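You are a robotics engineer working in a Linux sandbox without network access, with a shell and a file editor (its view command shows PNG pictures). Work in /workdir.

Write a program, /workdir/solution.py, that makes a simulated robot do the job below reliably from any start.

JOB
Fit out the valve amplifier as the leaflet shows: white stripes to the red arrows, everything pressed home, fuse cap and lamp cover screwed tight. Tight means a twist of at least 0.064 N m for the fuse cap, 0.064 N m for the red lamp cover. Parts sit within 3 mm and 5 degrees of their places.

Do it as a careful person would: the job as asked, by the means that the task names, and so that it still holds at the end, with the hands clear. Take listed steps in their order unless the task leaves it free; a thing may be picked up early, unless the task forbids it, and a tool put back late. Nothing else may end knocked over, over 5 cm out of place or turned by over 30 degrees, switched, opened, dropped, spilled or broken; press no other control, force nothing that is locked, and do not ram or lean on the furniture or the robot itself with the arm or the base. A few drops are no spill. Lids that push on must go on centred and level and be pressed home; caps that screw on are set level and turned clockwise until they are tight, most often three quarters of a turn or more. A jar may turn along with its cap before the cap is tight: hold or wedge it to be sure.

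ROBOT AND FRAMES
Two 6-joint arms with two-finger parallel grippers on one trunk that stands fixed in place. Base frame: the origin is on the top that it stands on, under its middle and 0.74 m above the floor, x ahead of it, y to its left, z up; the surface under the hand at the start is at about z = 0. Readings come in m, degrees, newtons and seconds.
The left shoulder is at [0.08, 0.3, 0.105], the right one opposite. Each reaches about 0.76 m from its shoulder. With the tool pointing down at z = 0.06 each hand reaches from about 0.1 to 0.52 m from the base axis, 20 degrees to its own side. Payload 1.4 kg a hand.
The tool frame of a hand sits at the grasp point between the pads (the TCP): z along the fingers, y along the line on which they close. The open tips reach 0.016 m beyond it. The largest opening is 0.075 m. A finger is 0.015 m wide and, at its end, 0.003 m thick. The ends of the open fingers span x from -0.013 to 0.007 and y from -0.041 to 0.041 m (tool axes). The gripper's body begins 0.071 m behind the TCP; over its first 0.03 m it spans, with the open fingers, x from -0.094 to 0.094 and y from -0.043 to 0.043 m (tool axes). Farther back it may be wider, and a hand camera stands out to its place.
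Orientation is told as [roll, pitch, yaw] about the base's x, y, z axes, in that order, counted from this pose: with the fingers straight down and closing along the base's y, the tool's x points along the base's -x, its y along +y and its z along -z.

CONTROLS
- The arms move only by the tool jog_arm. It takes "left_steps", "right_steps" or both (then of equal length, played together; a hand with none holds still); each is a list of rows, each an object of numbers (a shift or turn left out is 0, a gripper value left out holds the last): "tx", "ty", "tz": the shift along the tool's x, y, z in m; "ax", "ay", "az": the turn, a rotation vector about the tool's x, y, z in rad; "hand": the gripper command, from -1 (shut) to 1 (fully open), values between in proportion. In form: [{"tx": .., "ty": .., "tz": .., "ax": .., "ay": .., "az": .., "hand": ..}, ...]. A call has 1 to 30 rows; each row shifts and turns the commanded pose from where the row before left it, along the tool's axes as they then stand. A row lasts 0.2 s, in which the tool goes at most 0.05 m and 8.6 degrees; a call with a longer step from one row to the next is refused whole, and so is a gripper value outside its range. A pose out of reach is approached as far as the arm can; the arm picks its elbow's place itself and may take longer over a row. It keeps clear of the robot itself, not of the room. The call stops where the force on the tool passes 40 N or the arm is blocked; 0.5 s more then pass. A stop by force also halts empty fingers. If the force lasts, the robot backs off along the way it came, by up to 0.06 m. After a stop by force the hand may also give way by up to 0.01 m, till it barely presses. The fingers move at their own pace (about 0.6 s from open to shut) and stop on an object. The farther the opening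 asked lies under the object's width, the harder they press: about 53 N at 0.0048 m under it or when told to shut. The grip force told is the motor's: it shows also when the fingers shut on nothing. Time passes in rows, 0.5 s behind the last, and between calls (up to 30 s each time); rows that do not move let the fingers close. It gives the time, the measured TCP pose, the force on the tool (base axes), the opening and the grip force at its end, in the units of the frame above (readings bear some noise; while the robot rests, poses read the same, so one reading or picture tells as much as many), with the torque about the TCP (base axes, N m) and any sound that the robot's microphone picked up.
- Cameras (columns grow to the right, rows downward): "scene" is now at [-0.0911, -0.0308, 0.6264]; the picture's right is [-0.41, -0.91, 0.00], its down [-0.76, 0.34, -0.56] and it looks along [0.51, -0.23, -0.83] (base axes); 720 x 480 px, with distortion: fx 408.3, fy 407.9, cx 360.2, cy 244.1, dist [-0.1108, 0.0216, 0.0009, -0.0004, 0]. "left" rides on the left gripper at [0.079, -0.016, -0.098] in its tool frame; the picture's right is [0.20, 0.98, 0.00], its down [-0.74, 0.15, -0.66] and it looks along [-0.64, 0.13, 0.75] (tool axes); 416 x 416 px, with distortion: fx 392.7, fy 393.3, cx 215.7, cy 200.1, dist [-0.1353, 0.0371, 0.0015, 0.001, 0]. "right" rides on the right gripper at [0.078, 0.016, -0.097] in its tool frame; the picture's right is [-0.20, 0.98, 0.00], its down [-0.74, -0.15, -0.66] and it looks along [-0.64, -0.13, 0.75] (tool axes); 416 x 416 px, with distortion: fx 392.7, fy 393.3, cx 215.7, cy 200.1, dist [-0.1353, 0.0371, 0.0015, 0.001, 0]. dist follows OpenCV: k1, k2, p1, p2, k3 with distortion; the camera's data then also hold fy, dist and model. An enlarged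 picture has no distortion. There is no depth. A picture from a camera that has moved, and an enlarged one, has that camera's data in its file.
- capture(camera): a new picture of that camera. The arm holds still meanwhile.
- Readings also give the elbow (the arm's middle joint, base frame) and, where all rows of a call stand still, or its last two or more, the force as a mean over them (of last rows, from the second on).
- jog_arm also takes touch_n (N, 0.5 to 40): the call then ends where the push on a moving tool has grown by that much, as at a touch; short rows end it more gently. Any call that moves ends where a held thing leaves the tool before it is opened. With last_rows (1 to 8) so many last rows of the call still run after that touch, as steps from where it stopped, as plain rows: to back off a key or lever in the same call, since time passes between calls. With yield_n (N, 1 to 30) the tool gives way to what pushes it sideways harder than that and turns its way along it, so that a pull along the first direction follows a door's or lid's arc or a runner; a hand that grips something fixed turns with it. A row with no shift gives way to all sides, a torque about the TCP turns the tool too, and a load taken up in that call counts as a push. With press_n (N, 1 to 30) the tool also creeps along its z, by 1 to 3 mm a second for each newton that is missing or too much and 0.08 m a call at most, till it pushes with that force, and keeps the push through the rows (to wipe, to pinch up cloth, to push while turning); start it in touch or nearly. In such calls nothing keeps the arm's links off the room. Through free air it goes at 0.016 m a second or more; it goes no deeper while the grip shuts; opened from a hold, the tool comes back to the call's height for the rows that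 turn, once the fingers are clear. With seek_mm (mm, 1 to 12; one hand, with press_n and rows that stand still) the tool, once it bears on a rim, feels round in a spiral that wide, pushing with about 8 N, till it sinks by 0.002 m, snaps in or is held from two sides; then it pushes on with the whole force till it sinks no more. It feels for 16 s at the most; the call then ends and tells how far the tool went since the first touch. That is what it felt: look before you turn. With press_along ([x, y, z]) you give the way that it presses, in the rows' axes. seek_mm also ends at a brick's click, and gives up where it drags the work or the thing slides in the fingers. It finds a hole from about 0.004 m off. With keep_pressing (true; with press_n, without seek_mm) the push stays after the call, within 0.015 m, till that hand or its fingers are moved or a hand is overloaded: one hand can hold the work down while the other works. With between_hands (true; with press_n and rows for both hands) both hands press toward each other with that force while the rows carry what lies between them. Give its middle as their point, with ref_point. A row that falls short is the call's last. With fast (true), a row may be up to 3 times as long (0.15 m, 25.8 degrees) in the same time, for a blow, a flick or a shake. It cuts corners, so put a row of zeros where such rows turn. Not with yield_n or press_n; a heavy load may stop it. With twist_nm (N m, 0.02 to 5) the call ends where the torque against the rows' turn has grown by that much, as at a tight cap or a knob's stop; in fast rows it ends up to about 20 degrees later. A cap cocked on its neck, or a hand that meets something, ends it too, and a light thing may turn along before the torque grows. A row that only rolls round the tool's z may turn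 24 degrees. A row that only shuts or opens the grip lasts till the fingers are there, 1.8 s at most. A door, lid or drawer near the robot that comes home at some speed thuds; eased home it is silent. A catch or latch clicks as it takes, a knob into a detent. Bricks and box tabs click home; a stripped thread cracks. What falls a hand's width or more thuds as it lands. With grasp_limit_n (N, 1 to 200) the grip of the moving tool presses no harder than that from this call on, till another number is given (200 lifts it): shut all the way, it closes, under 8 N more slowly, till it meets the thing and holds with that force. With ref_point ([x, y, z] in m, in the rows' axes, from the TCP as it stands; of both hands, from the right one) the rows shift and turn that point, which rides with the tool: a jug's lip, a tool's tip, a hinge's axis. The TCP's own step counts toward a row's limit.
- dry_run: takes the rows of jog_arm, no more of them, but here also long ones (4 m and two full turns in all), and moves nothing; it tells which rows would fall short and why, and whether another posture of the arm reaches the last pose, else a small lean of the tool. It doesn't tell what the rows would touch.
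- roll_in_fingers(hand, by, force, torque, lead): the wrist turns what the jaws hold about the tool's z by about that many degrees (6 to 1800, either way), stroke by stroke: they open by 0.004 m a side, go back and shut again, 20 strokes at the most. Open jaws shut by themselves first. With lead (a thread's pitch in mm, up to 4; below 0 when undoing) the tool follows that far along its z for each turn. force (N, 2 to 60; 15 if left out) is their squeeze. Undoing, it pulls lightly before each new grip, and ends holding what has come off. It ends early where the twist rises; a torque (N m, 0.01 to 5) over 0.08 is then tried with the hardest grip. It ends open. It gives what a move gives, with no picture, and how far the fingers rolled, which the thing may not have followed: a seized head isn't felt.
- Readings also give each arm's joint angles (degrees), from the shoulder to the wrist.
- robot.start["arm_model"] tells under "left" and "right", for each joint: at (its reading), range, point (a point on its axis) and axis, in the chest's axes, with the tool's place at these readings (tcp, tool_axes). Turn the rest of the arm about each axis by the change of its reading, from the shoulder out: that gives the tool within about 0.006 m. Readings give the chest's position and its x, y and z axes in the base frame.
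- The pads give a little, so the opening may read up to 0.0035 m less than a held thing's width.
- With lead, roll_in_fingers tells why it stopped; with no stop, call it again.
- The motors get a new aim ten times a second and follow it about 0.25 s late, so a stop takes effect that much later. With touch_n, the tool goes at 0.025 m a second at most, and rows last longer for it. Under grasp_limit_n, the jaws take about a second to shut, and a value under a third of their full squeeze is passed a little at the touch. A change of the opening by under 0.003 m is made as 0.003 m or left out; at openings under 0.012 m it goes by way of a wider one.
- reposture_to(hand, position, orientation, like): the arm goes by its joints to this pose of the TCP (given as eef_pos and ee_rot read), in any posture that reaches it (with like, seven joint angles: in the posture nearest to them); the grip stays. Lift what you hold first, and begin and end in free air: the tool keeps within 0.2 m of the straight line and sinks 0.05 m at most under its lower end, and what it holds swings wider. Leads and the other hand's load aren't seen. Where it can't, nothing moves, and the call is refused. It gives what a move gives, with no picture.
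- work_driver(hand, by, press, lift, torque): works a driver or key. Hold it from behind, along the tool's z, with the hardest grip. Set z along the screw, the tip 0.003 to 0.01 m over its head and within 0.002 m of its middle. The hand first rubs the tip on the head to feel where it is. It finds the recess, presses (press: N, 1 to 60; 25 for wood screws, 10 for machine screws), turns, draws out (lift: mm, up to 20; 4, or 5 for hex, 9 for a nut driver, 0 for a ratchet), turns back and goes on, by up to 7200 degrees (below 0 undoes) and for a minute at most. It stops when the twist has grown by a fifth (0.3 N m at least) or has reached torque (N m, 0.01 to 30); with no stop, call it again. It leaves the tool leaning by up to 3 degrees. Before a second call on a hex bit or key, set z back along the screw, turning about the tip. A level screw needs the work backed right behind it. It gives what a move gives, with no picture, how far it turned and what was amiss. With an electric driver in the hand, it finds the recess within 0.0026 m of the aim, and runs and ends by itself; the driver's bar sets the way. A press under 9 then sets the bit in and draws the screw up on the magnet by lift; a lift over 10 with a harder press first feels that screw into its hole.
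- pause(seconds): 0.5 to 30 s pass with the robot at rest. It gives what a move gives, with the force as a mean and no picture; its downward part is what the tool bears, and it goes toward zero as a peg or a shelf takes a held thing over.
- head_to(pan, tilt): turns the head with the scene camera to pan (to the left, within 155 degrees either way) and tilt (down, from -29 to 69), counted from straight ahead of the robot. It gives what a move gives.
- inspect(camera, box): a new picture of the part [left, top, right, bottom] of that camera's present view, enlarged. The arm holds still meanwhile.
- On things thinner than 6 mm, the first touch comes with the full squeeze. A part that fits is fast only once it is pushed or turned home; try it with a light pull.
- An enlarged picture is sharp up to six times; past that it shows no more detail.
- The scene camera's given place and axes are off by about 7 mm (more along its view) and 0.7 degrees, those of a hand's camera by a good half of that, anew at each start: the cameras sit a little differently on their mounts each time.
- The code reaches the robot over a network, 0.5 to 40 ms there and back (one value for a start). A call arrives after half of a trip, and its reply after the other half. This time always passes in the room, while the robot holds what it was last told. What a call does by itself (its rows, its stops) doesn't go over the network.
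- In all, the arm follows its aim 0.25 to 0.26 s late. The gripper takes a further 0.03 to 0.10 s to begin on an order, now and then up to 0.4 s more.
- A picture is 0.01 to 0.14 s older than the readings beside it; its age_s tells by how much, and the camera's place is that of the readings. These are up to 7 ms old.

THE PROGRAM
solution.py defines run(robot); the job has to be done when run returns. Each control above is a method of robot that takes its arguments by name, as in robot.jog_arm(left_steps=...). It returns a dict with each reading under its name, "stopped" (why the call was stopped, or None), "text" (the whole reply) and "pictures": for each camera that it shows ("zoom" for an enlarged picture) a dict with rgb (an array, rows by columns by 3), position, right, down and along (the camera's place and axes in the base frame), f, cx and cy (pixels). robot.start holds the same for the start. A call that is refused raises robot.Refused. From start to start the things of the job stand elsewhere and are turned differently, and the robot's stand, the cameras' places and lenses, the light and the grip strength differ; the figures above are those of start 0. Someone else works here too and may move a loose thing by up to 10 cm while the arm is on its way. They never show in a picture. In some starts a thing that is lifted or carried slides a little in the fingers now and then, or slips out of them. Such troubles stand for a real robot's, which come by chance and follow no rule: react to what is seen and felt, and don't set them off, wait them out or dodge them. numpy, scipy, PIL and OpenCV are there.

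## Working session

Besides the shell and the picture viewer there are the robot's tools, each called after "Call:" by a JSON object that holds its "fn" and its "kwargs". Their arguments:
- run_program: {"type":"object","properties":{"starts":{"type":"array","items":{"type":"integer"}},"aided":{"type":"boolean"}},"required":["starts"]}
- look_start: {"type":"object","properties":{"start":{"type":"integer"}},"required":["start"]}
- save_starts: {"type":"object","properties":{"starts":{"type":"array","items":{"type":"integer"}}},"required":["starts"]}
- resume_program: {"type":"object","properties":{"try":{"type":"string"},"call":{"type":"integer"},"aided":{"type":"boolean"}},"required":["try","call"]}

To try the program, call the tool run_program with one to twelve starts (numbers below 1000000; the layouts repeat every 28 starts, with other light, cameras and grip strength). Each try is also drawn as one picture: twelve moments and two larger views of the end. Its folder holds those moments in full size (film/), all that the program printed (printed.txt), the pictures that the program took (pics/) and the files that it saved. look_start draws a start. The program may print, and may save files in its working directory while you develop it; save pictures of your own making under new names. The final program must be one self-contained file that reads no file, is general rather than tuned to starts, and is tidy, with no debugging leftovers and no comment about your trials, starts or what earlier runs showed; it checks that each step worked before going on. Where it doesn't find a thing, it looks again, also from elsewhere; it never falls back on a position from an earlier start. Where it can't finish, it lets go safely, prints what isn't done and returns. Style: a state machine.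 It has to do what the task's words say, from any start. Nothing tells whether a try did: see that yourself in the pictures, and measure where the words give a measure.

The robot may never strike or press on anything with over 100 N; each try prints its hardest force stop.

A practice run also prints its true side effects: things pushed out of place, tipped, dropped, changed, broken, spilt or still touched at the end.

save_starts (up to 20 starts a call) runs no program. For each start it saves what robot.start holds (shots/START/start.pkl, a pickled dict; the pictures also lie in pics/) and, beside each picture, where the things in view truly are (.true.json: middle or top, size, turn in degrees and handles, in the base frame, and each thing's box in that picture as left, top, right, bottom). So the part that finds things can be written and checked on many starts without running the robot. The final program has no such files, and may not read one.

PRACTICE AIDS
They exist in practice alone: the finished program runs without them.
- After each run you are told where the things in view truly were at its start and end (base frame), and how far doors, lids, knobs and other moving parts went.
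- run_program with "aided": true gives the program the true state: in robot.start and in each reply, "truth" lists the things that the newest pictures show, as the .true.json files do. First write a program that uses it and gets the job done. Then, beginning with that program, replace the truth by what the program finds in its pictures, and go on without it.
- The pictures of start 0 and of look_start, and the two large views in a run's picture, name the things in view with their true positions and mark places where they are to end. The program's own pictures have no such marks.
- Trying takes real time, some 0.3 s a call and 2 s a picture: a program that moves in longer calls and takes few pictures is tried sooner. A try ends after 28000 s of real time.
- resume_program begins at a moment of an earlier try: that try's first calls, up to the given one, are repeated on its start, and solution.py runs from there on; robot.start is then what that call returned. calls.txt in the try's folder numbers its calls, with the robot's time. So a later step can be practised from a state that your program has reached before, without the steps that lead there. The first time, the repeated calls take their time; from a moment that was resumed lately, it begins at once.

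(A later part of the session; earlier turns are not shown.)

```bash
cd /workdir; for s in 15 12 16 27; do echo == $s; grep -E " sq |arc |!|stir|lower|TROUBLE" runs/027_start$s/log.txt | cut -c1-260; done
```

```text
== 15
  94    stir 3.1 from [-64.  -84.6  79.7] F [1.4 0.5 3.7]
 102    lower -> True foot [-62.9 -83.8  76.6] aim [-64.  -85.3  78. ]
 108 arc 160 toolz [   0.    0. -100.] grip z 103.0
 115 sq 20 g 18 w 19.2 shut 0.02 | to 72: turned 72 tq 0.03 lag 0.16 F [0.4 1.  0.8] | to 152: turned 82 tq 0.05 lag -0.11 F [-2.7 -1.5 -0.3] | rest 0.00 open 0.00 lag -0.12 back 0 z 87.0 total 154
 125 sq 20 g 15 w 18.6 shut 0.04 | to 72: turned 71 tq 0.07 lag 0.29 F [4.  0.4 4.6] | to 152: turned 81 tq 0.10 lag 0.30 F [ 3.5 -1.8  3.7] | rest 0.00 open 0.03 lag -0.09 back 0 z 86.0 total 306
 134 sq 20 g 16 w 19.2 shut 0.03 | to 72: turned 71 tq 0.07 lag 0.22 F [ 5.8 -1.2  4.5] | to 152: turned 81 tq 0.07 lag 0.03 F [2.6 0.1 4.3] | rest 0.02 open 0.00 lag 0.25 back 0 z 86.0 total 458
 143 sq 20 g 16 w 18.6 shut -0.02 | to 72: turned 72 tq 0.10 lag 0.15 F [-1.2 -1.1  0.3] | to 152: turned 81 tq 0.08 lag -0.30 F [-2.2 -1.4 -0.3] | rest 0.02 open 0.03 lag -0.03 back 0 z 85.0 total 611
 153 sq 20 g 16 w 18.9 shut -0.04 | to 72: turned 69 tq 0.07 lag 0.47 F [5.3 0.2 3.6] | to 152: turned 80 tq -0.01 lag -0.08 F [0.8 0.8 1.9] | rest 0.03 open 0.02 lag -0.47 back 0 z 85.0 total 760
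 162 sq 20 g 16 w 19.2 shut 0.01 | to 72: turned 71 tq 0.08 lag 0.26 F [-1.6 -1.8  2. ] | to 152: turned 81 tq 0.05 lag 0.11 F [ 2.4 -0.9  4.2] | rest 0.00 open 0.04 lag -0.08 back 0 z 85.0 total 912
 172 sq 20 g 16 w 18.6 shut 0.02 | to 72: turned 70 tq 0.10 lag 0.20 F [ 4.7 -0.9  5.2] | to 152: turned 80 tq 0.13 lag 0.32 F [ 0.9 -1.2  4. ] | rest 0.08 open 0.02 lag 0.34 back 0 z 84.0 total 1062
 181 sq 20 g 16 w 18.9 shut -0.01 | to 72: turned 17 tq 0.13 lag 0.53 F [ 3.  -2.3  3.6] | to 152: turned 0 tq 0.13 lag 0.38 F [ 2.7 -0.1  1.6] | rest 0.11 open 0.04 lag 0.03 back 0 z 84.0 total 1079
 191 sq 20 g 16 w 19.2 shut 0.03 | to 72: turned 0 tq 0.08 lag 0.15 F [1.6 0.  1.3] | to 152: turned 0 tq 0.15 lag 0.02 F [-3.4  0.  -1. ] | rest 0.09 open 0.03 lag -0.44 back 0 z 84.0 total 1079
 200 sq 30 g 29 w 18.9 shut 0.04 | to 72: turned 0 tq 0.15 lag 0.78 F [ 3.4 -0.2  2.4] | to 152: turned 0 tq 0.24 lag 0.94 F [3.1 0.7 3. ] | rest 0.15 open 0.07 lag -0.47 back 0 z 84.0 total 1079
 209 sq 30 g 29 w 18.9 shut 0.01 | to 72: turned 0 tq 0.19 lag 0.57 F [ 0.4 -1.2  1.5] | to 152: turned 0 tq 0.18 lag 0.66 F [ 2.9 -0.3  1.7] | rest 0.09 open 0.04 lag -0.17 back 0 z 84.0 total 1079
 218 sq 40 g 36 w 18.9 shut 0.08 | to 72: turned 0 tq 0.18 lag 0.80 F [ 1.4 -0.1  1.6] | to 152: turned 0 tq 0.27 lag 1.01 F [ 0.6 -0.1  0.1] | rest 0.16 open 0.00 lag 0.00 back 0 z 84.0 total 1079
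 227 sq 40 g 36 w 18.9 shut 0.01 | to 72: turned 0 tq 0.23 lag 1.04 F [ 2.  -1.3  1.6] | to 152: turned 0 tq 0.23 lag 0.38 F [ 2.6 -1.5  1.6] | rest 0.13 open -0.03 lag -0.65 back 0 z 84.0 total 1079
 235 sq 56 g 60 w 18.6 shut 0.04 | to 72: turned 0 tq 0.35 lag 1.54 F [-0.6  0.1  0.8] | to 152: turned 1 tq 0.47 lag 2.02 F [ 3.4 -0.2  2.3] | rest 0.29 open 0.06 lag -0.45 back 1 z 84.0 total 1080
 244 sq 56 g 60 w 18.6 shut -0.03 | to 72: turned 0 tq 0.36 lag 1.90 F [ 2.3 -0.5  2.7] | to 152: turned 0 tq 0.37 lag 1.10 F [ 3.2 -0.7  3.5] | rest 0.29 open 0.04 lag -0.24 back 0 z 84.0 total 1080
== 12
 100    stir 3.1 from [-63.1 -85.9  77.9] F [0.7 0.6 3.6]
 107    lower -> True foot [-63.5 -86.   77.3] aim [-63.4 -86.1  78. ]
 117 arc 160 toolz [   0.    0. -100.] grip z 103.0
 124 sq 40 g 36 w 18.9 shut -0.03 | to 72: turned 71 tq 0.10 lag 0.59 F [-1.9 -2.   1.6] | to 152: turned 81 tq 0.10 lag 0.46 F [-3.9 -0.4  0.2] | rest 0.03 open -0.01 lag 0.32 back 0 z 87.0 total 152
 133 sq 40 g 35 w 18.6 shut 0.02 | to 72: turned 72 tq 0.07 lag 0.60 F [-2.6 -2.9 -0.3] | to 152: turned 81 tq 0.08 lag 0.53 F [1.1 2.4 3.1] | rest 0.06 open 0.01 lag 0.08 back -1 z 86.0 total 305
 142 sq 40 g 35 w 18.4 shut 0.04 | to 72: turned 70 tq 0.10 lag 0.34 F [0.  0.8 2. ] | to 152: turned 80 tq 0.03 lag 0.28 F [4.1 3.4 5.2] | rest 0.02 open 0.01 lag 0.14 back 0 z 86.0 total 455
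 151 sq 40 g 35 w 18.9 shut -0.03 | to 72: turned 71 tq 0.09 lag 0.51 F [1.3 0.1 2.4] | to 152: turned 80 tq 0.05 lag 0.40 F [3.6 0.3 3.2] | rest 0.02 open 0.00 lag 0.33 back 0 z 85.0 total 606
 160 sq 40 g 35 w 18.4 shut 0.04 | to 72: turned 72 tq 0.04 lag 0.43 F [0.6 2.5 1.8] | to 152: turned 80 tq 0.08 lag 0.50 F [0.8 2.4 2.4] | rest 0.04 open 0.00 lag 0.38 back 0 z 85.0 total 758
 169 sq 40 g 34 w 18.6 shut -0.04 | to 72: turned 69 tq 0.07 lag 0.51 F [-1.3 -1.2  1.4] | to 152: turned 79 tq 0.05 lag 0.34 F [5.3 3.5 3.6] | rest -0.04 open 0.03 lag 0.19 back 0 z 85.0 total 906
 178 sq 40 g 35 w 18.9 shut 0.04 | to 72: turned 71 tq 0.06 lag 0.48 F [-0.6 -1.4  0.2] | to 152: turned 80 tq 0.10 lag 0.41 F [3.2 2.9 3.8] | rest 0.01 open 0.03 lag 0.20 back 0 z 84.0 total 1057
 188 sq 40 g 35 w 18.4 shut 0.08 | to 72: turned 21 tq 0.25 lag 1.62 F [ 0.4 -1.3  1.1] | to 152: turned 0 tq 0.21 lag 1.54 F [1.4 0.8 1.4] | rest 0.17 open 0.05 lag 0.16 back 1 z 84.0 total 1078
 197 sq 40 g 35 w 18.7 shut -0.02 | to 72: turned 1 tq 0.31 lag 1.62 F [-0.9 -1.3 -0.4] | to 152: turned 0 tq 0.33 lag 1.54 F [-1.7 -0.8  0.2] | rest 0.15 open 0.06 lag 0.36 back 1 z 84.0 total 1079
 206 sq 40 g 35 w 18.7 shut 0.03 | to 72: turned 1 tq 0.32 lag 1.55 F [2.7 1.2 1.2] | to 152: turned 0 tq 0.36 lag 1.65 F [-1.9 -1.5  0.2] | rest 0.17 open 0.06 lag 0.38 back 1 z 84.0 total 1080
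 215 sq 56 g 60 w 18.7 shut 0.01 | to 72: turned 1 tq 0.57 lag 2.92 F [-1.  -2.2 -1.3] | to 152: turned 0 tq 0.45 lag 2.54 F [-1.5 -1.   0.9] | rest 0.32 open 0.04 lag 0.69 back 1 z 84.0 total 1081
 224 sq 56 g 60 w 18.7 shut -0.02 | to 72: turned 1 tq 0.53 lag 2.79 F [2.2 2.4 3.8] | to 152: turned 0 tq 0.46 lag 2.66 F [4.7 2.8 2.5] | rest 0.34 open 0.01 lag 0.16 back 1 z 84.0 total 1082
 233 sq 56 g 60 w 18.7 shut -0.01 | to 72: turned 1 tq 0.56 lag 3.04 F [ 1.7 -1.4 -1.2] | to 152: turned 0 tq 0.55 lag 2.44 F [4.4 1.9 2.9] | rest 0.36 open 0.06 lag 0.77 back 1 z 84.0 total 1083
 242 sq 56 g 60 w 18.6 shut -0.04 | to 72: turned 1 tq 0.53 lag 2.62 F [-0.6  0.9  3.2] | to 152: turned 0 tq 0.51 lag 2.29 F [3.4 0.8 4.2] | rest 0.34 open 0.09 lag 0.29 back 1 z 84.0 total 1084
 251 sq 56 g 60 w 18.7 shut -0.02 | to 72: turned 1 tq 0.50 lag 2.75 F [-1.2 -0.9  0.9] | to 152: turned 0 tq 0.49 lag 2.37 F [5.7 2.6 3.6] | rest 0.37 open 0.05 lag 0.33 back 1 z 84.0 total 1085
== 16
 118 TROUBLE in approach : no red lamp cover shows where it was expected
 165 TROUBLE in approach : no hold on the red lamp cover stays good
 232    stir 3.1 from [ -64.  -149.1   69.7] F [ 2.3 -0.4  9.2]
 240    lower -> True foot [ -63.3 -148.2   66.8] aim [ -63.2 -147.3   66. ]
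 249 arc 160 toolz [   0.    0. -100.] grip z 95.9
 256 sq 20 g 16 w 15.9 shut 0.06 | to 72: turned 71 tq 0.07 lag 0.56 F [-2.8  1.9  0.4] | to 152: turned 81 tq 0.10 lag -0.29 F [-3.7  1.6 -0.9] | rest 0.01 open 0.00 lag -0.31 back 0 z 78.0 total 152
 266 sq 20 g 16 w 16.3 shut -0.07 | to 72: turned 70 tq 0.08 lag 0.13 F [-4.8  2.4  0.1] | to 152: turned 80 tq -0.08 lag 0.06 F [-1.9  3.2 -1. ] | rest -0.10 open -0.02 lag 0.01 back 0 z 78.0 total 302
 276 sq 20 g 16 w 16.3 shut 0.00 | to 72: turned 72 tq 0.11 lag 0.30 F [-4.7  3.2  0.2] | to 152: turned 81 tq -0.01 lag 0.13 F [ 5.7 -1.2  4.3] | rest 0.02 open 0.02 lag 0.12 back 0 z 77.0 total 455
 288 sq 20 g 17 w 15.5 shut -0.04 | to 72: turned 69 tq -0.01 lag 0.12 F [ 1.7 -1.3  1.8] | to 152: turned 80 tq -0.02 lag 0.13 F [0.6 2.2 0.1] | rest 0.03 open 0.02 lag 0.03 back 0 z 77.0 total 604
 298 sq 20 g 16 w 16.3 shut 0.04 | to 72: turned 71 tq 0.08 lag 0.07 F [-0.1  0.   0.6] | to 152: turned 79 tq 0.09 lag 0.28 F [-3.9  3.4 -0.2] | rest 0.04 open -0.02 lag 0.07 back -1 z 77.0 total 754
 308 sq 20 g 17 w 15.5 shut -0.02 | to 72: turned 72 tq 0.11 lag 0.43 F [ 3.  -1.5  1.9] | to 152: turned 81 tq 0.08 lag 0.38 F [-3.7  3.   0.7] | rest 0.04 open -0.01 lag 0.25 back 0 z 76.0 total 907
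 318 sq 20 g 16 w 15.5 shut 0.02 | to 72: turned 70 tq 0.08 lag 0.06 F [-0.6  0.2  5.2] | to 152: turned 77 tq -0.03 lag 0.15 F [ 3.3 -2.3  2.4] | rest 0.04 open -0.01 lag -0.30 back 0 z 76.0 total 1054
 327    ! jog_arm stopped in row 5 (right hand): the held thing left the tool; the commanded pose is now the measured one
 327 TROUBLE in screw : the right arm has stopped: stopped in row 5 (right hand): the held thing left the tool; the commanded pose is now the measured one
 334 arc 160 toolz [   0.    0. -100.] grip z 95.9
 342 sq 20 g 16 w 15.5 shut -0.03 | to 72: turned 0 tq 0.26 lag 1.04 F [-1.3  1.2 -0.1] | to 152: turned 0 tq 0.25 lag 1.20 F [ 2.6 -4.4  2.7] | rest 0.21 open -0.01 lag 0.39 back 0 z 76.0 total 0
 352    ! jog_arm stopped in row 5 (right hand): the held thing left the tool; the commanded pose is now the measured one
 352 TROUBLE in screw : the right arm has stopped: stopped in row 5 (right hand): the held thing left the tool; the commanded pose is now the measured one
 362 arc 160 toolz [   0.    0. -100.] grip z 95.9
 370 sq 20 g 16 w 15.5 shut 0.01 | to 72: turned 0 tq 0.18 lag 0.90 F [0.  1.  2.6] | to 152: turned 0 tq 0.26 lag 1.43 F [ 3.  -5.1  3.6] | rest 0.17 open 0.07 lag 1.28 back 0 z 76.0 total 0
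 380 sq 20 g 16 w 15.5 shut 0.04 | to 72: turned 0 tq 0.24 lag 1.22 F [1.5 0.9 2.9] | to 152: turned 0 tq 0.24 lag 1.39 F [-3.6  0.1  0.7] | rest 0.21 open 0.10 lag 0.94 back 0 z 76.0 total 0
 389 sq 30 g 26 w 15.2 shut -0.02 | to 72: turned 0 tq 0.32 lag 1.51 F [-4.5  2.3  0.3] | to 152: turned 0 tq 0.34 lag 1.77 F [-2.   1.   1.9] | rest 0.26 open 0.12 lag 0.85 back 0 z 76.0 total 0
 399 sq 30 g 26 w 15.2 shut 0.09 | to 72: turned 0 tq 0.32 lag 1.81 F [-6.4  4.4 -0.3] | to 152: turned 0 tq 0.33 lag 2.12 F [ 2.9 -0.9  3.8] | rest 0.28 open 0.05 lag 0.99 back 0 z 76.0 total 0
 409 sq 40 g 32 w 14.8 shut -0.09 | to 72: turned 0 tq 0.30 lag 1.69 F [-0.4  0.7  1. ] | to 152: turned 0 tq 0.31 lag 1.93 F [-0.9 -0.1  2.3] | rest 0.26 open 0.12 lag 1.26 back 0 z 76.0 total 0
 418 sq 40 g 32 w 14.8 shut -0.01 | to 72: turned 0 tq 0.30 lag 1.77 F [0.8 1.5 1.4] | to 152: turned 0 tq 0.34 lag 2.06 F [ 2.6 -3.1  3.5] | rest 0.21 open 0.03 lag 0.66 back 0 z 76.0 total 0
 427 sq 56 g 54 w 14.8 shut -0.15 | to 72: turned 1 tq 0.53 lag 2.91 F [ 1.8 -1.7  3.1] | to 152: turned 0 tq 0.62 lag 3.29 F [ 4.3 -2.6  4.7] | rest 0.48 open 0.11 lag 1.02 back 1 z 76.0 total 1
 434    ! jog_arm stopped in row 5 (right hand): the held thing left the tool; the commanded pose is now the measured one
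 434 TROUBLE in screw : the right arm has stopped: stopped in row 5 (right hand): the held thing left the tool; the commanded pose is now the measured one
== 27
 114 TROUBLE in set_down : the red lamp cover sits too differently in the fingers
 152    stir 3.1 from [ -64.5 -148.6   67.3] F [ 1.8 -0.1  6.8]
 159    lower -> True foot [ -64.3 -148.    67.3] aim [ -63.9 -147.9   66. ]
 167 arc 160 toolz [   0.    0. -100.] grip z 95.9
 174 sq 40 g 35 w 15.1 shut -0.03 | to 72: turned 73 tq 0.07 lag 0.15 F [-0.8  0.1  1.1] | to 152: turned 80 tq 0.12 lag 0.48 F [-0.3  0.5  2. ] | rest 0.04 open 0.05 lag 0.36 back 0 z 78.0 total 153
 183 sq 40 g 41 w 16.1 shut 0.03 | to 72: turned 71 tq 0.09 lag 0.38 F [ 2.1 -0.5  2.9] | to 152: turned 80 tq 0.09 lag 0.31 F [ 4.  -1.2  4.5] | rest 0.03 open 0.01 lag 0.39 back 0 z 78.0 total 304
 193 sq 40 g 42 w 16.1 shut -0.01 | to 72: turned 71 tq 0.08 lag 0.04 F [ 4.4 -0.5  4. ] | to 152: turned 80 tq 0.11 lag 0.04 F [-1.1  1.3  1.9] | rest 0.05 open 0.01 lag -0.09 back 0 z 77.0 total 455
 202 sq 40 g 36 w 15.1 shut 0.00 | to 72: turned 70 tq 0.10 lag 0.24 F [-4.   3.3  0. ] | to 152: turned 80 tq 0.10 lag 0.23 F [ 4.  -3.8  3.1] | rest 0.01 open 0.03 lag -0.04 back 0 z 77.0 total 605
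 212 sq 40 g 32 w 16.1 shut -0.05 | to 72: turned 71 tq 0.10 lag -0.02 F [2.3 0.4 3.1] | to 152: turned 80 tq 0.11 lag 0.17 F [ 3.8 -3.3  3.3] | rest 0.05 open 0.02 lag 0.15 back 1 z 77.0 total 756
 221 sq 40 g 32 w 16.1 shut 0.08 | to 72: turned 72 tq 0.13 lag 0.04 F [ 4.6 -0.8  3.2] | to 152: turned 80 tq 0.12 lag 0.12 F [ 2.2  0.9 -0.1] | rest 0.02 open 0.04 lag 0.24 back -1 z 76.0 total 908
 230 sq 40 g 36 w 15.1 shut -0.06 | to 72: turned 69 tq 0.08 lag 0.08 F [-4.2  4.1  0.3] | to 152: turned 79 tq 0.11 lag 0.47 F [ 3.8 -3.5  3.4] | rest 0.01 open 0.02 lag 0.29 back 0 z 76.0 total 1056
 240 sq 40 g 41 w 16.1 shut -0.01 | to 72: turned 25 tq 0.15 lag 1.39 F [3.9 0.  3.3] | to 152: turned 1 tq 0.35 lag 2.30 F [ 6.4 -2.4  3.5] | rest 0.19 open 0.10 lag 0.81 back 1 z 76.0 total 1082
 250 sq 40 g 35 w 14.9 shut 0.05 | to 72: turned 0 tq 0.24 lag 1.47 F [0.7 1.6 5.3] | to 152: turned 1 tq 0.37 lag 1.90 F [ 2.8 -0.3  4.3] | rest 0.19 open 0.06 lag 1.21 back 1 z 76.0 total 1083
 259 sq 40 g 36 w 14.9 shut -0.01 | to 72: turned 0 tq 0.28 lag 1.80 F [ 3.2 -3.5  3.8] | to 152: turned 1 tq 0.35 lag 2.32 F [ 5.5 -1.4  3.7] | rest 0.22 open 0.05 lag 0.89 back 1 z 76.0 total 1084
 268 sq 56 g 53 w 14.9 shut 0.05 | to 72: turned 1 tq 0.37 lag 2.24 F [-0.5  1.   2.3] | to 152: turned 0 tq 0.56 lag 2.72 F [-1.   2.3  0.6] | rest 0.41 open 0.12 lag 1.25 back 1 z 76.0 total 1085
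 277 sq 56 g 53 w 14.9 shut 0.03 | to 72: turned 1 tq 0.32 lag 2.10 F [ 4.8 -2.1  3. ] | to 152: turned 0 tq 0.54 lag 2.79 F [ 2.9 -1.3  3.4] | rest 0.36 open 0.09 lag 1.02 back 1 z 76.0 total 1086
 286 sq 56 g 54 w 14.9 shut -0.12 | to 72: turned 1 tq 0.36 lag 2.15 F [-3.6  1.   1.3] | to 152: turned 0 tq 0.55 lag 2.90 F [ 2.5 -2.5  3.8] | rest 0.29 open 0.04 lag 1.18 back 1 z 76.0 total 1087
 295 sq 56 g 53 w 14.9 shut -0.03 | to 72: turned 1 tq 0.31 lag 2.23 F [-4.   3.9 -0.2] | to 152: turned 0 tq 0.57 lag 3.19 F [ 5.  -3.2  4. ] | rest 0.31 open 0.09 lag 1.40 back 1 z 76.0 total 1088
 303    ! jog_arm stopped in row 5 (right hand): the held thing left the tool; the commanded pose is now the measured one
 303 TROUBLE in screw : the right arm has stopped: stopped in row 5 (right hand): the held thing left the tool; the commanded pose is now the measured one
 313 arc 160 toolz [   0.    0. -100.] grip z 95.9
 316    ! jog_arm stopped in row 5 (right hand): the held thing left the tool; the commanded pose is now the measured one
 316 TROUBLE in screw : the right arm has stopped: stopped in row 5 (right hand): the held thing left the tool; the commanded pose is now the measured one
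 323 arc 152 toolz [   0.    0. -100.] grip z 95.9
 331 sq 40 g 32 w 16.1 shut 0.05 | to 64: turned 0 tq 0.22 lag 1.63 F [ 2.7 -2.1  2.5] | to 144: turned 1 tq 0.53 lag 2.43 F [-0.7  0.3  0.1] | rest 0.30 open 0.10 lag 0.84 back 1 z 76.0 total 1
 341 sq 40 g 33 w 15.8 shut 0.05 | to 64: turned 0 tq 0.19 lag 1.23 F [ 2.9 -2.6  4.5] | to 144: turned 1 tq 0.38 lag 1.52 F [-4.7  0.9  0.6] | rest 0.13 open 0.09 lag 0.58 back 1 z 76.0 total 2
 348    ! jog_arm stopped in row 3 (right hand): the held thing left the tool; the commanded pose is now the measured one
 348 TROUBLE in screw : the right arm has stopped: stopped in row 3 (right hand): the held thing left the tool; the commanded pose is now the measured one
 357 arc 104 toolz [   0.    0. -100.] grip z 95.9
 364 sq 40 g 32 w 16.1 shut 0.06 | to 48: turned 1 tq 0.39 lag 2.77 F [ 2.  -0.7  1.7] | to 96: turned 0 tq 0.41 lag 2.70 F [ 5.2 -3.9  2. ] | rest 0.38 open 0.08 lag 1.10 back 1 z 76.0 total 1
 371    ! jog_arm stopped in row 3 (right hand): the held thing left the tool; the commanded pose is now the measured one
 371 TROUBLE in screw : the right arm has stopped: stopped in row 3 (right hand): the held thing left the tool; the commanded pose is now the measured one
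 381 arc 160 toolz [ 46.2  44.7 -76.6] grip z 92.6
 384    ! jog_arm stopped in row 5 (right hand): the held thing left the tool; the commanded pose is now the measured one
 384 TROUBLE in screw : the right arm has stopped: stopped in row 5 (right hand): the held thing left the tool; the commanded pose is now the measured one
 391 arc 120 toolz [ 51.8 -11.  -84.8] grip z 93.8
 395    ! jog_arm stopped in row 4 (right hand): the held thing left the tool; the commanded pose is now the measured one
 395 TROUBLE in screw : the right arm has stopped: stopped in row 4 (right hand): the held thing left the tool; the commanded pose is now the measured one
 405 arc 152 toolz [ 60.4  22.  -76.6] grip z 92.6
 409    ! jog_arm stopped in row 5 (right hand): the held thing left the tool; the commanded pose is now the measured one
 409 TROUBLE in screw : the right arm has stopped: stopped in row 5 (right hand): the held thing left the tool; the commanded pose is now the measured one
```

```bash
cd /workdir; grep -n "relax" src/*.py; sed -n '3,200p' runs/027_start16/log.txt | awk '$1<232' | cut -c1-190; echo; awk '$1<152 && $1>48' runs/027_start27/log.txt | cut -c1-190
```

```text
src/30_rig.py:141:                self.relax(side)
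src/30_rig.py:155:    def relax(self, side):
src/30_rig.py:188:            self.relax(side)
  46 survey cpu 23.0 [('short valve', 2), ('red lamp cover', 1), ('cream knob', 2), ('valve shield', 2), ('pilot bulb', 1)] unseen 1062
  72 search cpu 1.3 [('short valve', 2), ('red lamp cover', 1), ('cream knob', 1), ('valve shield', 1), ('pilot bulb', 1)] unseen 912
  75 search cpu 0.9 [('short valve', 2), ('red lamp cover', 1), ('valve shield', 1), ('pilot bulb', 1)] unseen 802
  78 search cpu 1.6 [('short valve', 2), ('red lamp cover', 1), ('valve shield', 1)] unseen 722
  81 search cpu 1.2 [('short valve', 1), ('red lamp cover', 1), ('valve shield', 1)] unseen 661
  85 search cpu 0.8 [('short valve', 1), ('red lamp cover', 1)] unseen 576
  91 search cpu 0.6 [('short valve', 1), ('red lamp cover', 1)] unseen 462
  98 search cpu 1.0 [('short valve', 1), ('red lamp cover', 1)] unseen 444
 100 search cpu 1.0 [('short valve', 1), ('red lamp cover', 1)] unseen 433
 104 search cpu 0.7 [('short valve', 1), ('red lamp cover', 1)] unseen 422
 110 search cpu 1.7 [('short valve', 1)] unseen 369
 110 search cpu 0.0 [('short valve', 1)] unseen 369
 110 choose cpu 1.1 === red lamp cover at [ 145.3 -130.     8.2] stands 0 may_seat 1 cost 6.1 right
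 118    check #1 q 0.30 moved [0. 0. 0.] stripe 0 or 1 err [-4.4 22.  -0.8] tyaw -73/107 ttilt 95
 118    GIVE UP red lamp cover [ 145.3 -130.     8.2]
 118 TROUBLE in approach : no red lamp cover shows where it was expected
 118 recover cpu 0.0 
 121 search cpu 0.9 [('short valve', 1), ('red lamp cover', 1)] unseen 374
 123 search cpu 0.9 [('short valve', 1)] unseen 354
 123 search cpu 0.0 [('short valve', 1)] unseen 354
 123 choose cpu 1.0 === red lamp cover at [ 149.5 -149.6    9.4] stands 0 may_seat 1 cost 5.9 right
 127    check #2 q 0.57 moved [ 1.3 -0.8  0.1] stripe 0 or 1 err [0.5 1.4 0.5] tyaw -73/-75 ttilt 95
 130    check #3 q 0.55 moved [-0.   1.6 -1.2] stripe 0 or 1 err [ 0.6  3.  -0.7] tyaw -73/-75 ttilt 95
 130 approach cpu 1.1 
 134    take w 18.5 miss [-0.2 -0.7  2.2] F [-0.2 -0.1  0.9] g 54.4
 135    inhand #4 q 0.60 reg 0 stripe 0 d [ 0.1 -2.7  2.3] [-6.8  1.5 -0.1] foot [ 145.3 -138.    36.8] err [ 0.2  1.1 -3.4] tyaw -42/-74 ttilt 95
 135 grasp cpu 0.3 
 141 carry cpu 0.4 -> lay [ 147.3 -163.    12. ] toolz [  0.8  -5.8 -99.8]
 141    inhand #5 q 0.57 reg 0 stripe 0 d [ 0.2 -0.4 -0.4] [0.1 0.  0. ] foot [ 147.5 -162.7   35.7] err [-0.9 -0.5 -2.9] tyaw 109/90 ttilt 102
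 146 set_down cpu 0.3 
 146 choose cpu 1.1 === red lamp cover at [ 147.4 -150.8    9.5] stands 0 may_seat 1 cost 4.1 right
 152    check #6 q 0.73 moved [-1.8  2.3 -1.2] stripe 0 or 1 err [0.7 2.6 0.3] tyaw 171/92 ttilt 94
 156    check #7 q 0.79 moved [ 0.4  2.4 -3.6] stripe 0 or 1 err [ 1.5  5.  -3.3] tyaw 171/90 ttilt 94
 156    level -4.7 -> [ 0.5 -0.4  1.6]
 159    check #8 q 0.61 moved [-0.6 -1.9  2.1] stripe 0 or 1 err [1.4 2.7 0.5] tyaw 171/89 ttilt 94
 159    level -0.9 -> [ 0.1 -0.   0.3]
 161    check #9 q 0.77 moved [ 0.2  0.2 -3.5] stripe 0 or 1 err [ 1.2  2.9 -2.7] tyaw 171/92 ttilt 94
 161    level -4.1 -> [ 0.3 -0.4  1.1]
 163    check #10 q 0.64 moved [-0.5  0.5  1.6] stripe 0 or 1 err [1.4 3.1 0.2] tyaw 171/90 ttilt 94
 163    level -1.3 -> [ 0.1 -0.   0.3]
 165    check #11 q 0.67 moved [ 0.7  1.6 -1.4] stripe 0 or 1 err [ 2.   4.7 -1.1] tyaw 171/91 ttilt 94
 165    level -2.5 -> [ 0.1 -0.2  0.6]
 165 TROUBLE in approach : no hold on the red lamp cover stays good
 165 recover cpu 0.0 
 165 search cpu 0.0 [('short valve', 1)] unseen 354
 165 choose cpu 1.0 === red lamp cover at [ 146.7 -146.5    7.5] stands 0 may_seat 1 cost 6.1 right
 169    check #12 q 0.82 moved [-3.3 -4.   2.1] stripe 0 or 1 err [-0.8  0.6  1.7] tyaw 171/89 ttilt 94
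 174    check #13 q 0.56 moved [ 0.  -1.2 -1.1] stripe 0 or 1 err [-0.2 -0.6  0.6] tyaw 171/87 ttilt 94
 174    level -0.9 -> [ 0.1 -0.   0.2]
 174 approach cpu 1.0 
 178    take w 17.4 miss [-0.1 -0.2  1.8] F [-1.5 -0.1  0. ] g 54.2
 179    inhand #14 q 0.58 reg 0 stripe 0 d [ 0.  -2.1  1.9] [-7.6  0.7 -0. ] foot [ 144.6 -162.7   38.9] err [0.7 0.8 0.1] tyaw 169/88 ttilt 94
 179 grasp cpu 0.3 
 185 carry cpu 0.3 -> lay [-241.9 -322.3   12. ] toolz [  7.3   1.2 -99.7]
 185    inhand #15 q 0.53 reg 0 stripe 0 d [ 0.  -0.1  0. ] [0.1 0.4 0. ] foot [-240.2 -322.4   29.3] err [ 1.1 -2.4  1.7] tyaw -116/-179 ttilt 103
 190 set_down cpu 0.3 
 190 choose cpu 1.2 === red lamp cover at [-254.1 -322.2    9.5] stands 0 may_seat 1 cost 4.1 right
 193    check #16 q 0.59 moved [ 1.9 -0.1  1.7] stripe 0 or 1 err [ 0.3 -1.9  3.4] tyaw -98/178 ttilt 94
 195    check #17 q 0.61 moved [-0.3  0.7  0.1] stripe 0 or 1 err [-0.1 -1.8  3.6] tyaw -98/-180 ttilt 94
 195    level 2.1 -> [-0.1  0.1 -0.3]
 195 approach cpu 0.9 
 199    take w 14.8 miss [ 1.5 -0.7 -1.3] F [-1.5 -0.5  5. ] g 54.2
 200    inhand #18 q 0.77 reg 0 stripe 0 d [ 0.4 -4.6 -0.2] [-6.3  0.  -0. ] foot [-257.  -321.4   32.9] err [ 1.1 -1.4  0.9] tyaw -99/-179 ttilt 94
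 200 grasp cpu 0.3 
 206 carry cpu 0.6 -> stand [-66.  -45.   55.5] toolz [ 70.3 -39.5 -59.2]
 206    inhand #19 q 0.85 reg 0 stripe 0 d [-0.5  0.5 -0.6] [-0.3  0.1 -0. ] foot [-66.3 -45.9  76.6] err [ 0.1  0.2 -0.9] tyaw 129/58 ttilt 2
 210 set_down cpu 0.3 
 210 choose cpu 1.0 === red lamp cover at [-66. -45.  68.] stands 1 may_seat 1 cost 0.4 right
 214    check #20 q 0.78 moved [2.4 0.6 0.5] stripe 0 or 1 err [-0.1 -0.3  0.5] tyaw 129/58 ttilt 0
 214    level 0.5 -> [ 0. -0. -0.]
 214 approach cpu 0.3 
 217    take w 15.2 miss [ 0.5 -0.   1.8] F [-0.7 -0.2  1.3] g 53.8
 218    inhand #21 q 0.74 reg 19 stripe 0 d [-0.3 -0.5  0.5] [-0.6  0.  -0. ] foot [-65.6 -40.8  87.9] err [-0.   0.5  0.3] tyaw 128/59 ttilt 1
 218 grasp cpu 0.3 
 221 carry cpu 0.2 -> SEAT [ -63.7 -148.    66. ] toolz [ 12.6  -1.1 -99.2]
 221    inhand #22 q 0.77 reg 15 stripe 0 d [-0.1 -0.7 -0.2] [-0.7  0.2 -0. ] foot [ -64.3 -146.5  102.4] err [0.1 0.5 0.9] tyaw -155/136 ttilt 2
 221    holder [ -63.2 -147.3   55.5] d [0.5 0.7 0. ]
 222    hover miss [ 0.3 -0.   0.5]
 230    hover miss [0.6 1.  0.2]

  72 search cpu 1.1 [('short valve', 1), ('red lamp cover', 1), ('cream knob', 3), ('valve shield', 1), ('fuse cap', 1)] unseen 897
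  75 search cpu 0.4 [('short valve', 1), ('red lamp cover', 1), ('cream knob', 3), ('valve shield', 1), ('fuse cap', 1)] unseen 794
  78 search cpu 1.2 [('short valve', 1), ('red lamp cover', 1), ('cream knob', 2), ('valve shield', 1), ('fuse cap', 1)] unseen 719
  82 search cpu 1.5 [('short valve', 1), ('cream knob', 1), ('fuse cap', 1)] unseen 647
  82 search cpu 0.0 [('short valve', 1), ('cream knob', 1), ('fuse cap', 1)] unseen 647
  82 choose cpu 1.0 === red lamp cover at [  55.7 -306.3   16.5] stands 0 may_seat 1 cost 6.1 right
  86    check #1 q 0.79 moved [-1.1 -0.7 -0.4] stripe 0 or 1 err [ 0.6  1.  -0.6] tyaw -109/-108 ttilt 95
  88    check #2 q 0.75 moved [ 0.4 -0.5  0.7] stripe 0 or 1 err [ 0.9  0.5 -0.1] tyaw -109/-109 ttilt 95
  88    level -0.5 -> [ 0.1 -0.   0.3]
  88 approach cpu 1.0 
  91    take w 18.7 miss [0.8 0.7 0.3] F [-0.5  0.   0.5] g 52.4
  93    inhand #3 q 0.52 reg 0 stripe 0 d [ 0.1  1.1 -1.1] [-0.4  0.3 -0. ] foot [  58.  -293.9   49.7] err [ 0.7  2.4 -1.7] tyaw -52/-108 ttilt 95
  93 grasp cpu 0.2 
  97 carry cpu 0.2 -> lay [-169.2 -284.7   12. ] toolz [ -0.7   6.  -99.8]
  97    inhand #4 q 0.51 reg 0 stripe 0 d [-0.  -0.2  0. ] [-0.6  0.6 -0. ] foot [-170.  -284.5   30.7] err [ 0.1 -3.2  1.3] tyaw 152/91 ttilt 94
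 102 set_down cpu 0.2 
 102 choose cpu 1.1 === red lamp cover at [-169.3 -272.5    9.5] stands 0 may_seat 1 cost 4.0 right
 104    check #5 q 0.65 moved [-3.2  3.3  1.6] stripe 0 or 1 err [-0.  -1.2  3.1] tyaw 170/90 ttilt 94
 108    check #6 q 0.78 moved [ 0.3  0.7 -1.6] stripe 0 or 1 err [ 0.2 -0.5  1.5] tyaw 170/90 ttilt 94
 108    level 0.1 -> [-0.  0. -0.]
 108 approach cpu 0.9 
 111    take w 15.6 miss [ 0.  -2.   0.8] F [-1.   0.3  0.4] g 52.9
 112    inhand #7 q 0.54 reg 0 stripe 0 d [0.2 0.9 0. ] [0.2 0.  0. ] foot [-175.2 -253.8   34.4] err [ 0.2 -0.5  0.9] tyaw 170/90 ttilt 94
 112 grasp cpu 0.2 
 114 carry cpu 0.1 -> lay [-169.2 -284.7   12. ] toolz [  0.1 -72.4 -68.9]
 114    inhand #8 q 0.67 reg 0 stripe 0 d [-0.   0.2  2.7] [-5.1 -0.1  0. ] foot [-169.2 -279.5   29.8] err [0.1 1.9 2.4] tyaw 170/90 ttilt 94
 114 TROUBLE in set_down : the red lamp cover sits too differently in the fingers
 115 recover cpu 0.0 
 118 carry cpu 0.4 -> stand [-66.  -45.   55.5] toolz [ 66.5  37.5 -64.6]
 118    inhand #9 q 0.50 reg 21 stripe 0 d [-0.1  0.5 -0. ] [-0.1 -0.   0. ] foot [-69.2 -46.3  77.3] err [0.3 0.6 3.8] tyaw -173/119 ttilt 2
 124 set_down cpu 0.2 
 124 choose cpu 0.9 === red lamp cover at [-66. -45.  68.] stands 1 may_seat 1 cost 0.4 right
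 128    check #10 q 0.79 moved [2.  0.9 0.6] stripe 0 or 1 err [-0.4  0.   0.6] tyaw -173/119 ttilt 0
 128    level 0.6 -> [ 0. -0. -0.]
 128 approach cpu 0.3 
 131    take w 16.3 miss [0.6 0.3 1.7] F [-1.  -0.6  0.4] g 53.4
 132    inhand #11 q 0.76 reg 20 stripe 0 d [-0.3  0.   0.2] [0.  0.6 0. ] foot [-61.7 -40.5  88.2] err [-0.2  0.7  0.7] tyaw -173/119 ttilt 0
 132 grasp cpu 0.3 
 136 carry cpu 0.2 -> SEAT [ -63.7 -148.    66. ] toolz [ 12.5   2.2 -99.2]
 136    inhand #12 q 0.81 reg 17 stripe 0 d [ 0.1 -0.1  0. ] [2.1 2.4 0. ] foot [ -62.5 -148.1  101.8] err [-1.7 -0.   1.3] tyaw -68/-135 ttilt 1
 136    holder [ -63.9 -147.9   55.5] d [-0.2  0.1  0. ]
 140    hover miss [-0.1 -0.2  0.6]
 148    hover miss [0.2 0.5 0.9]
```

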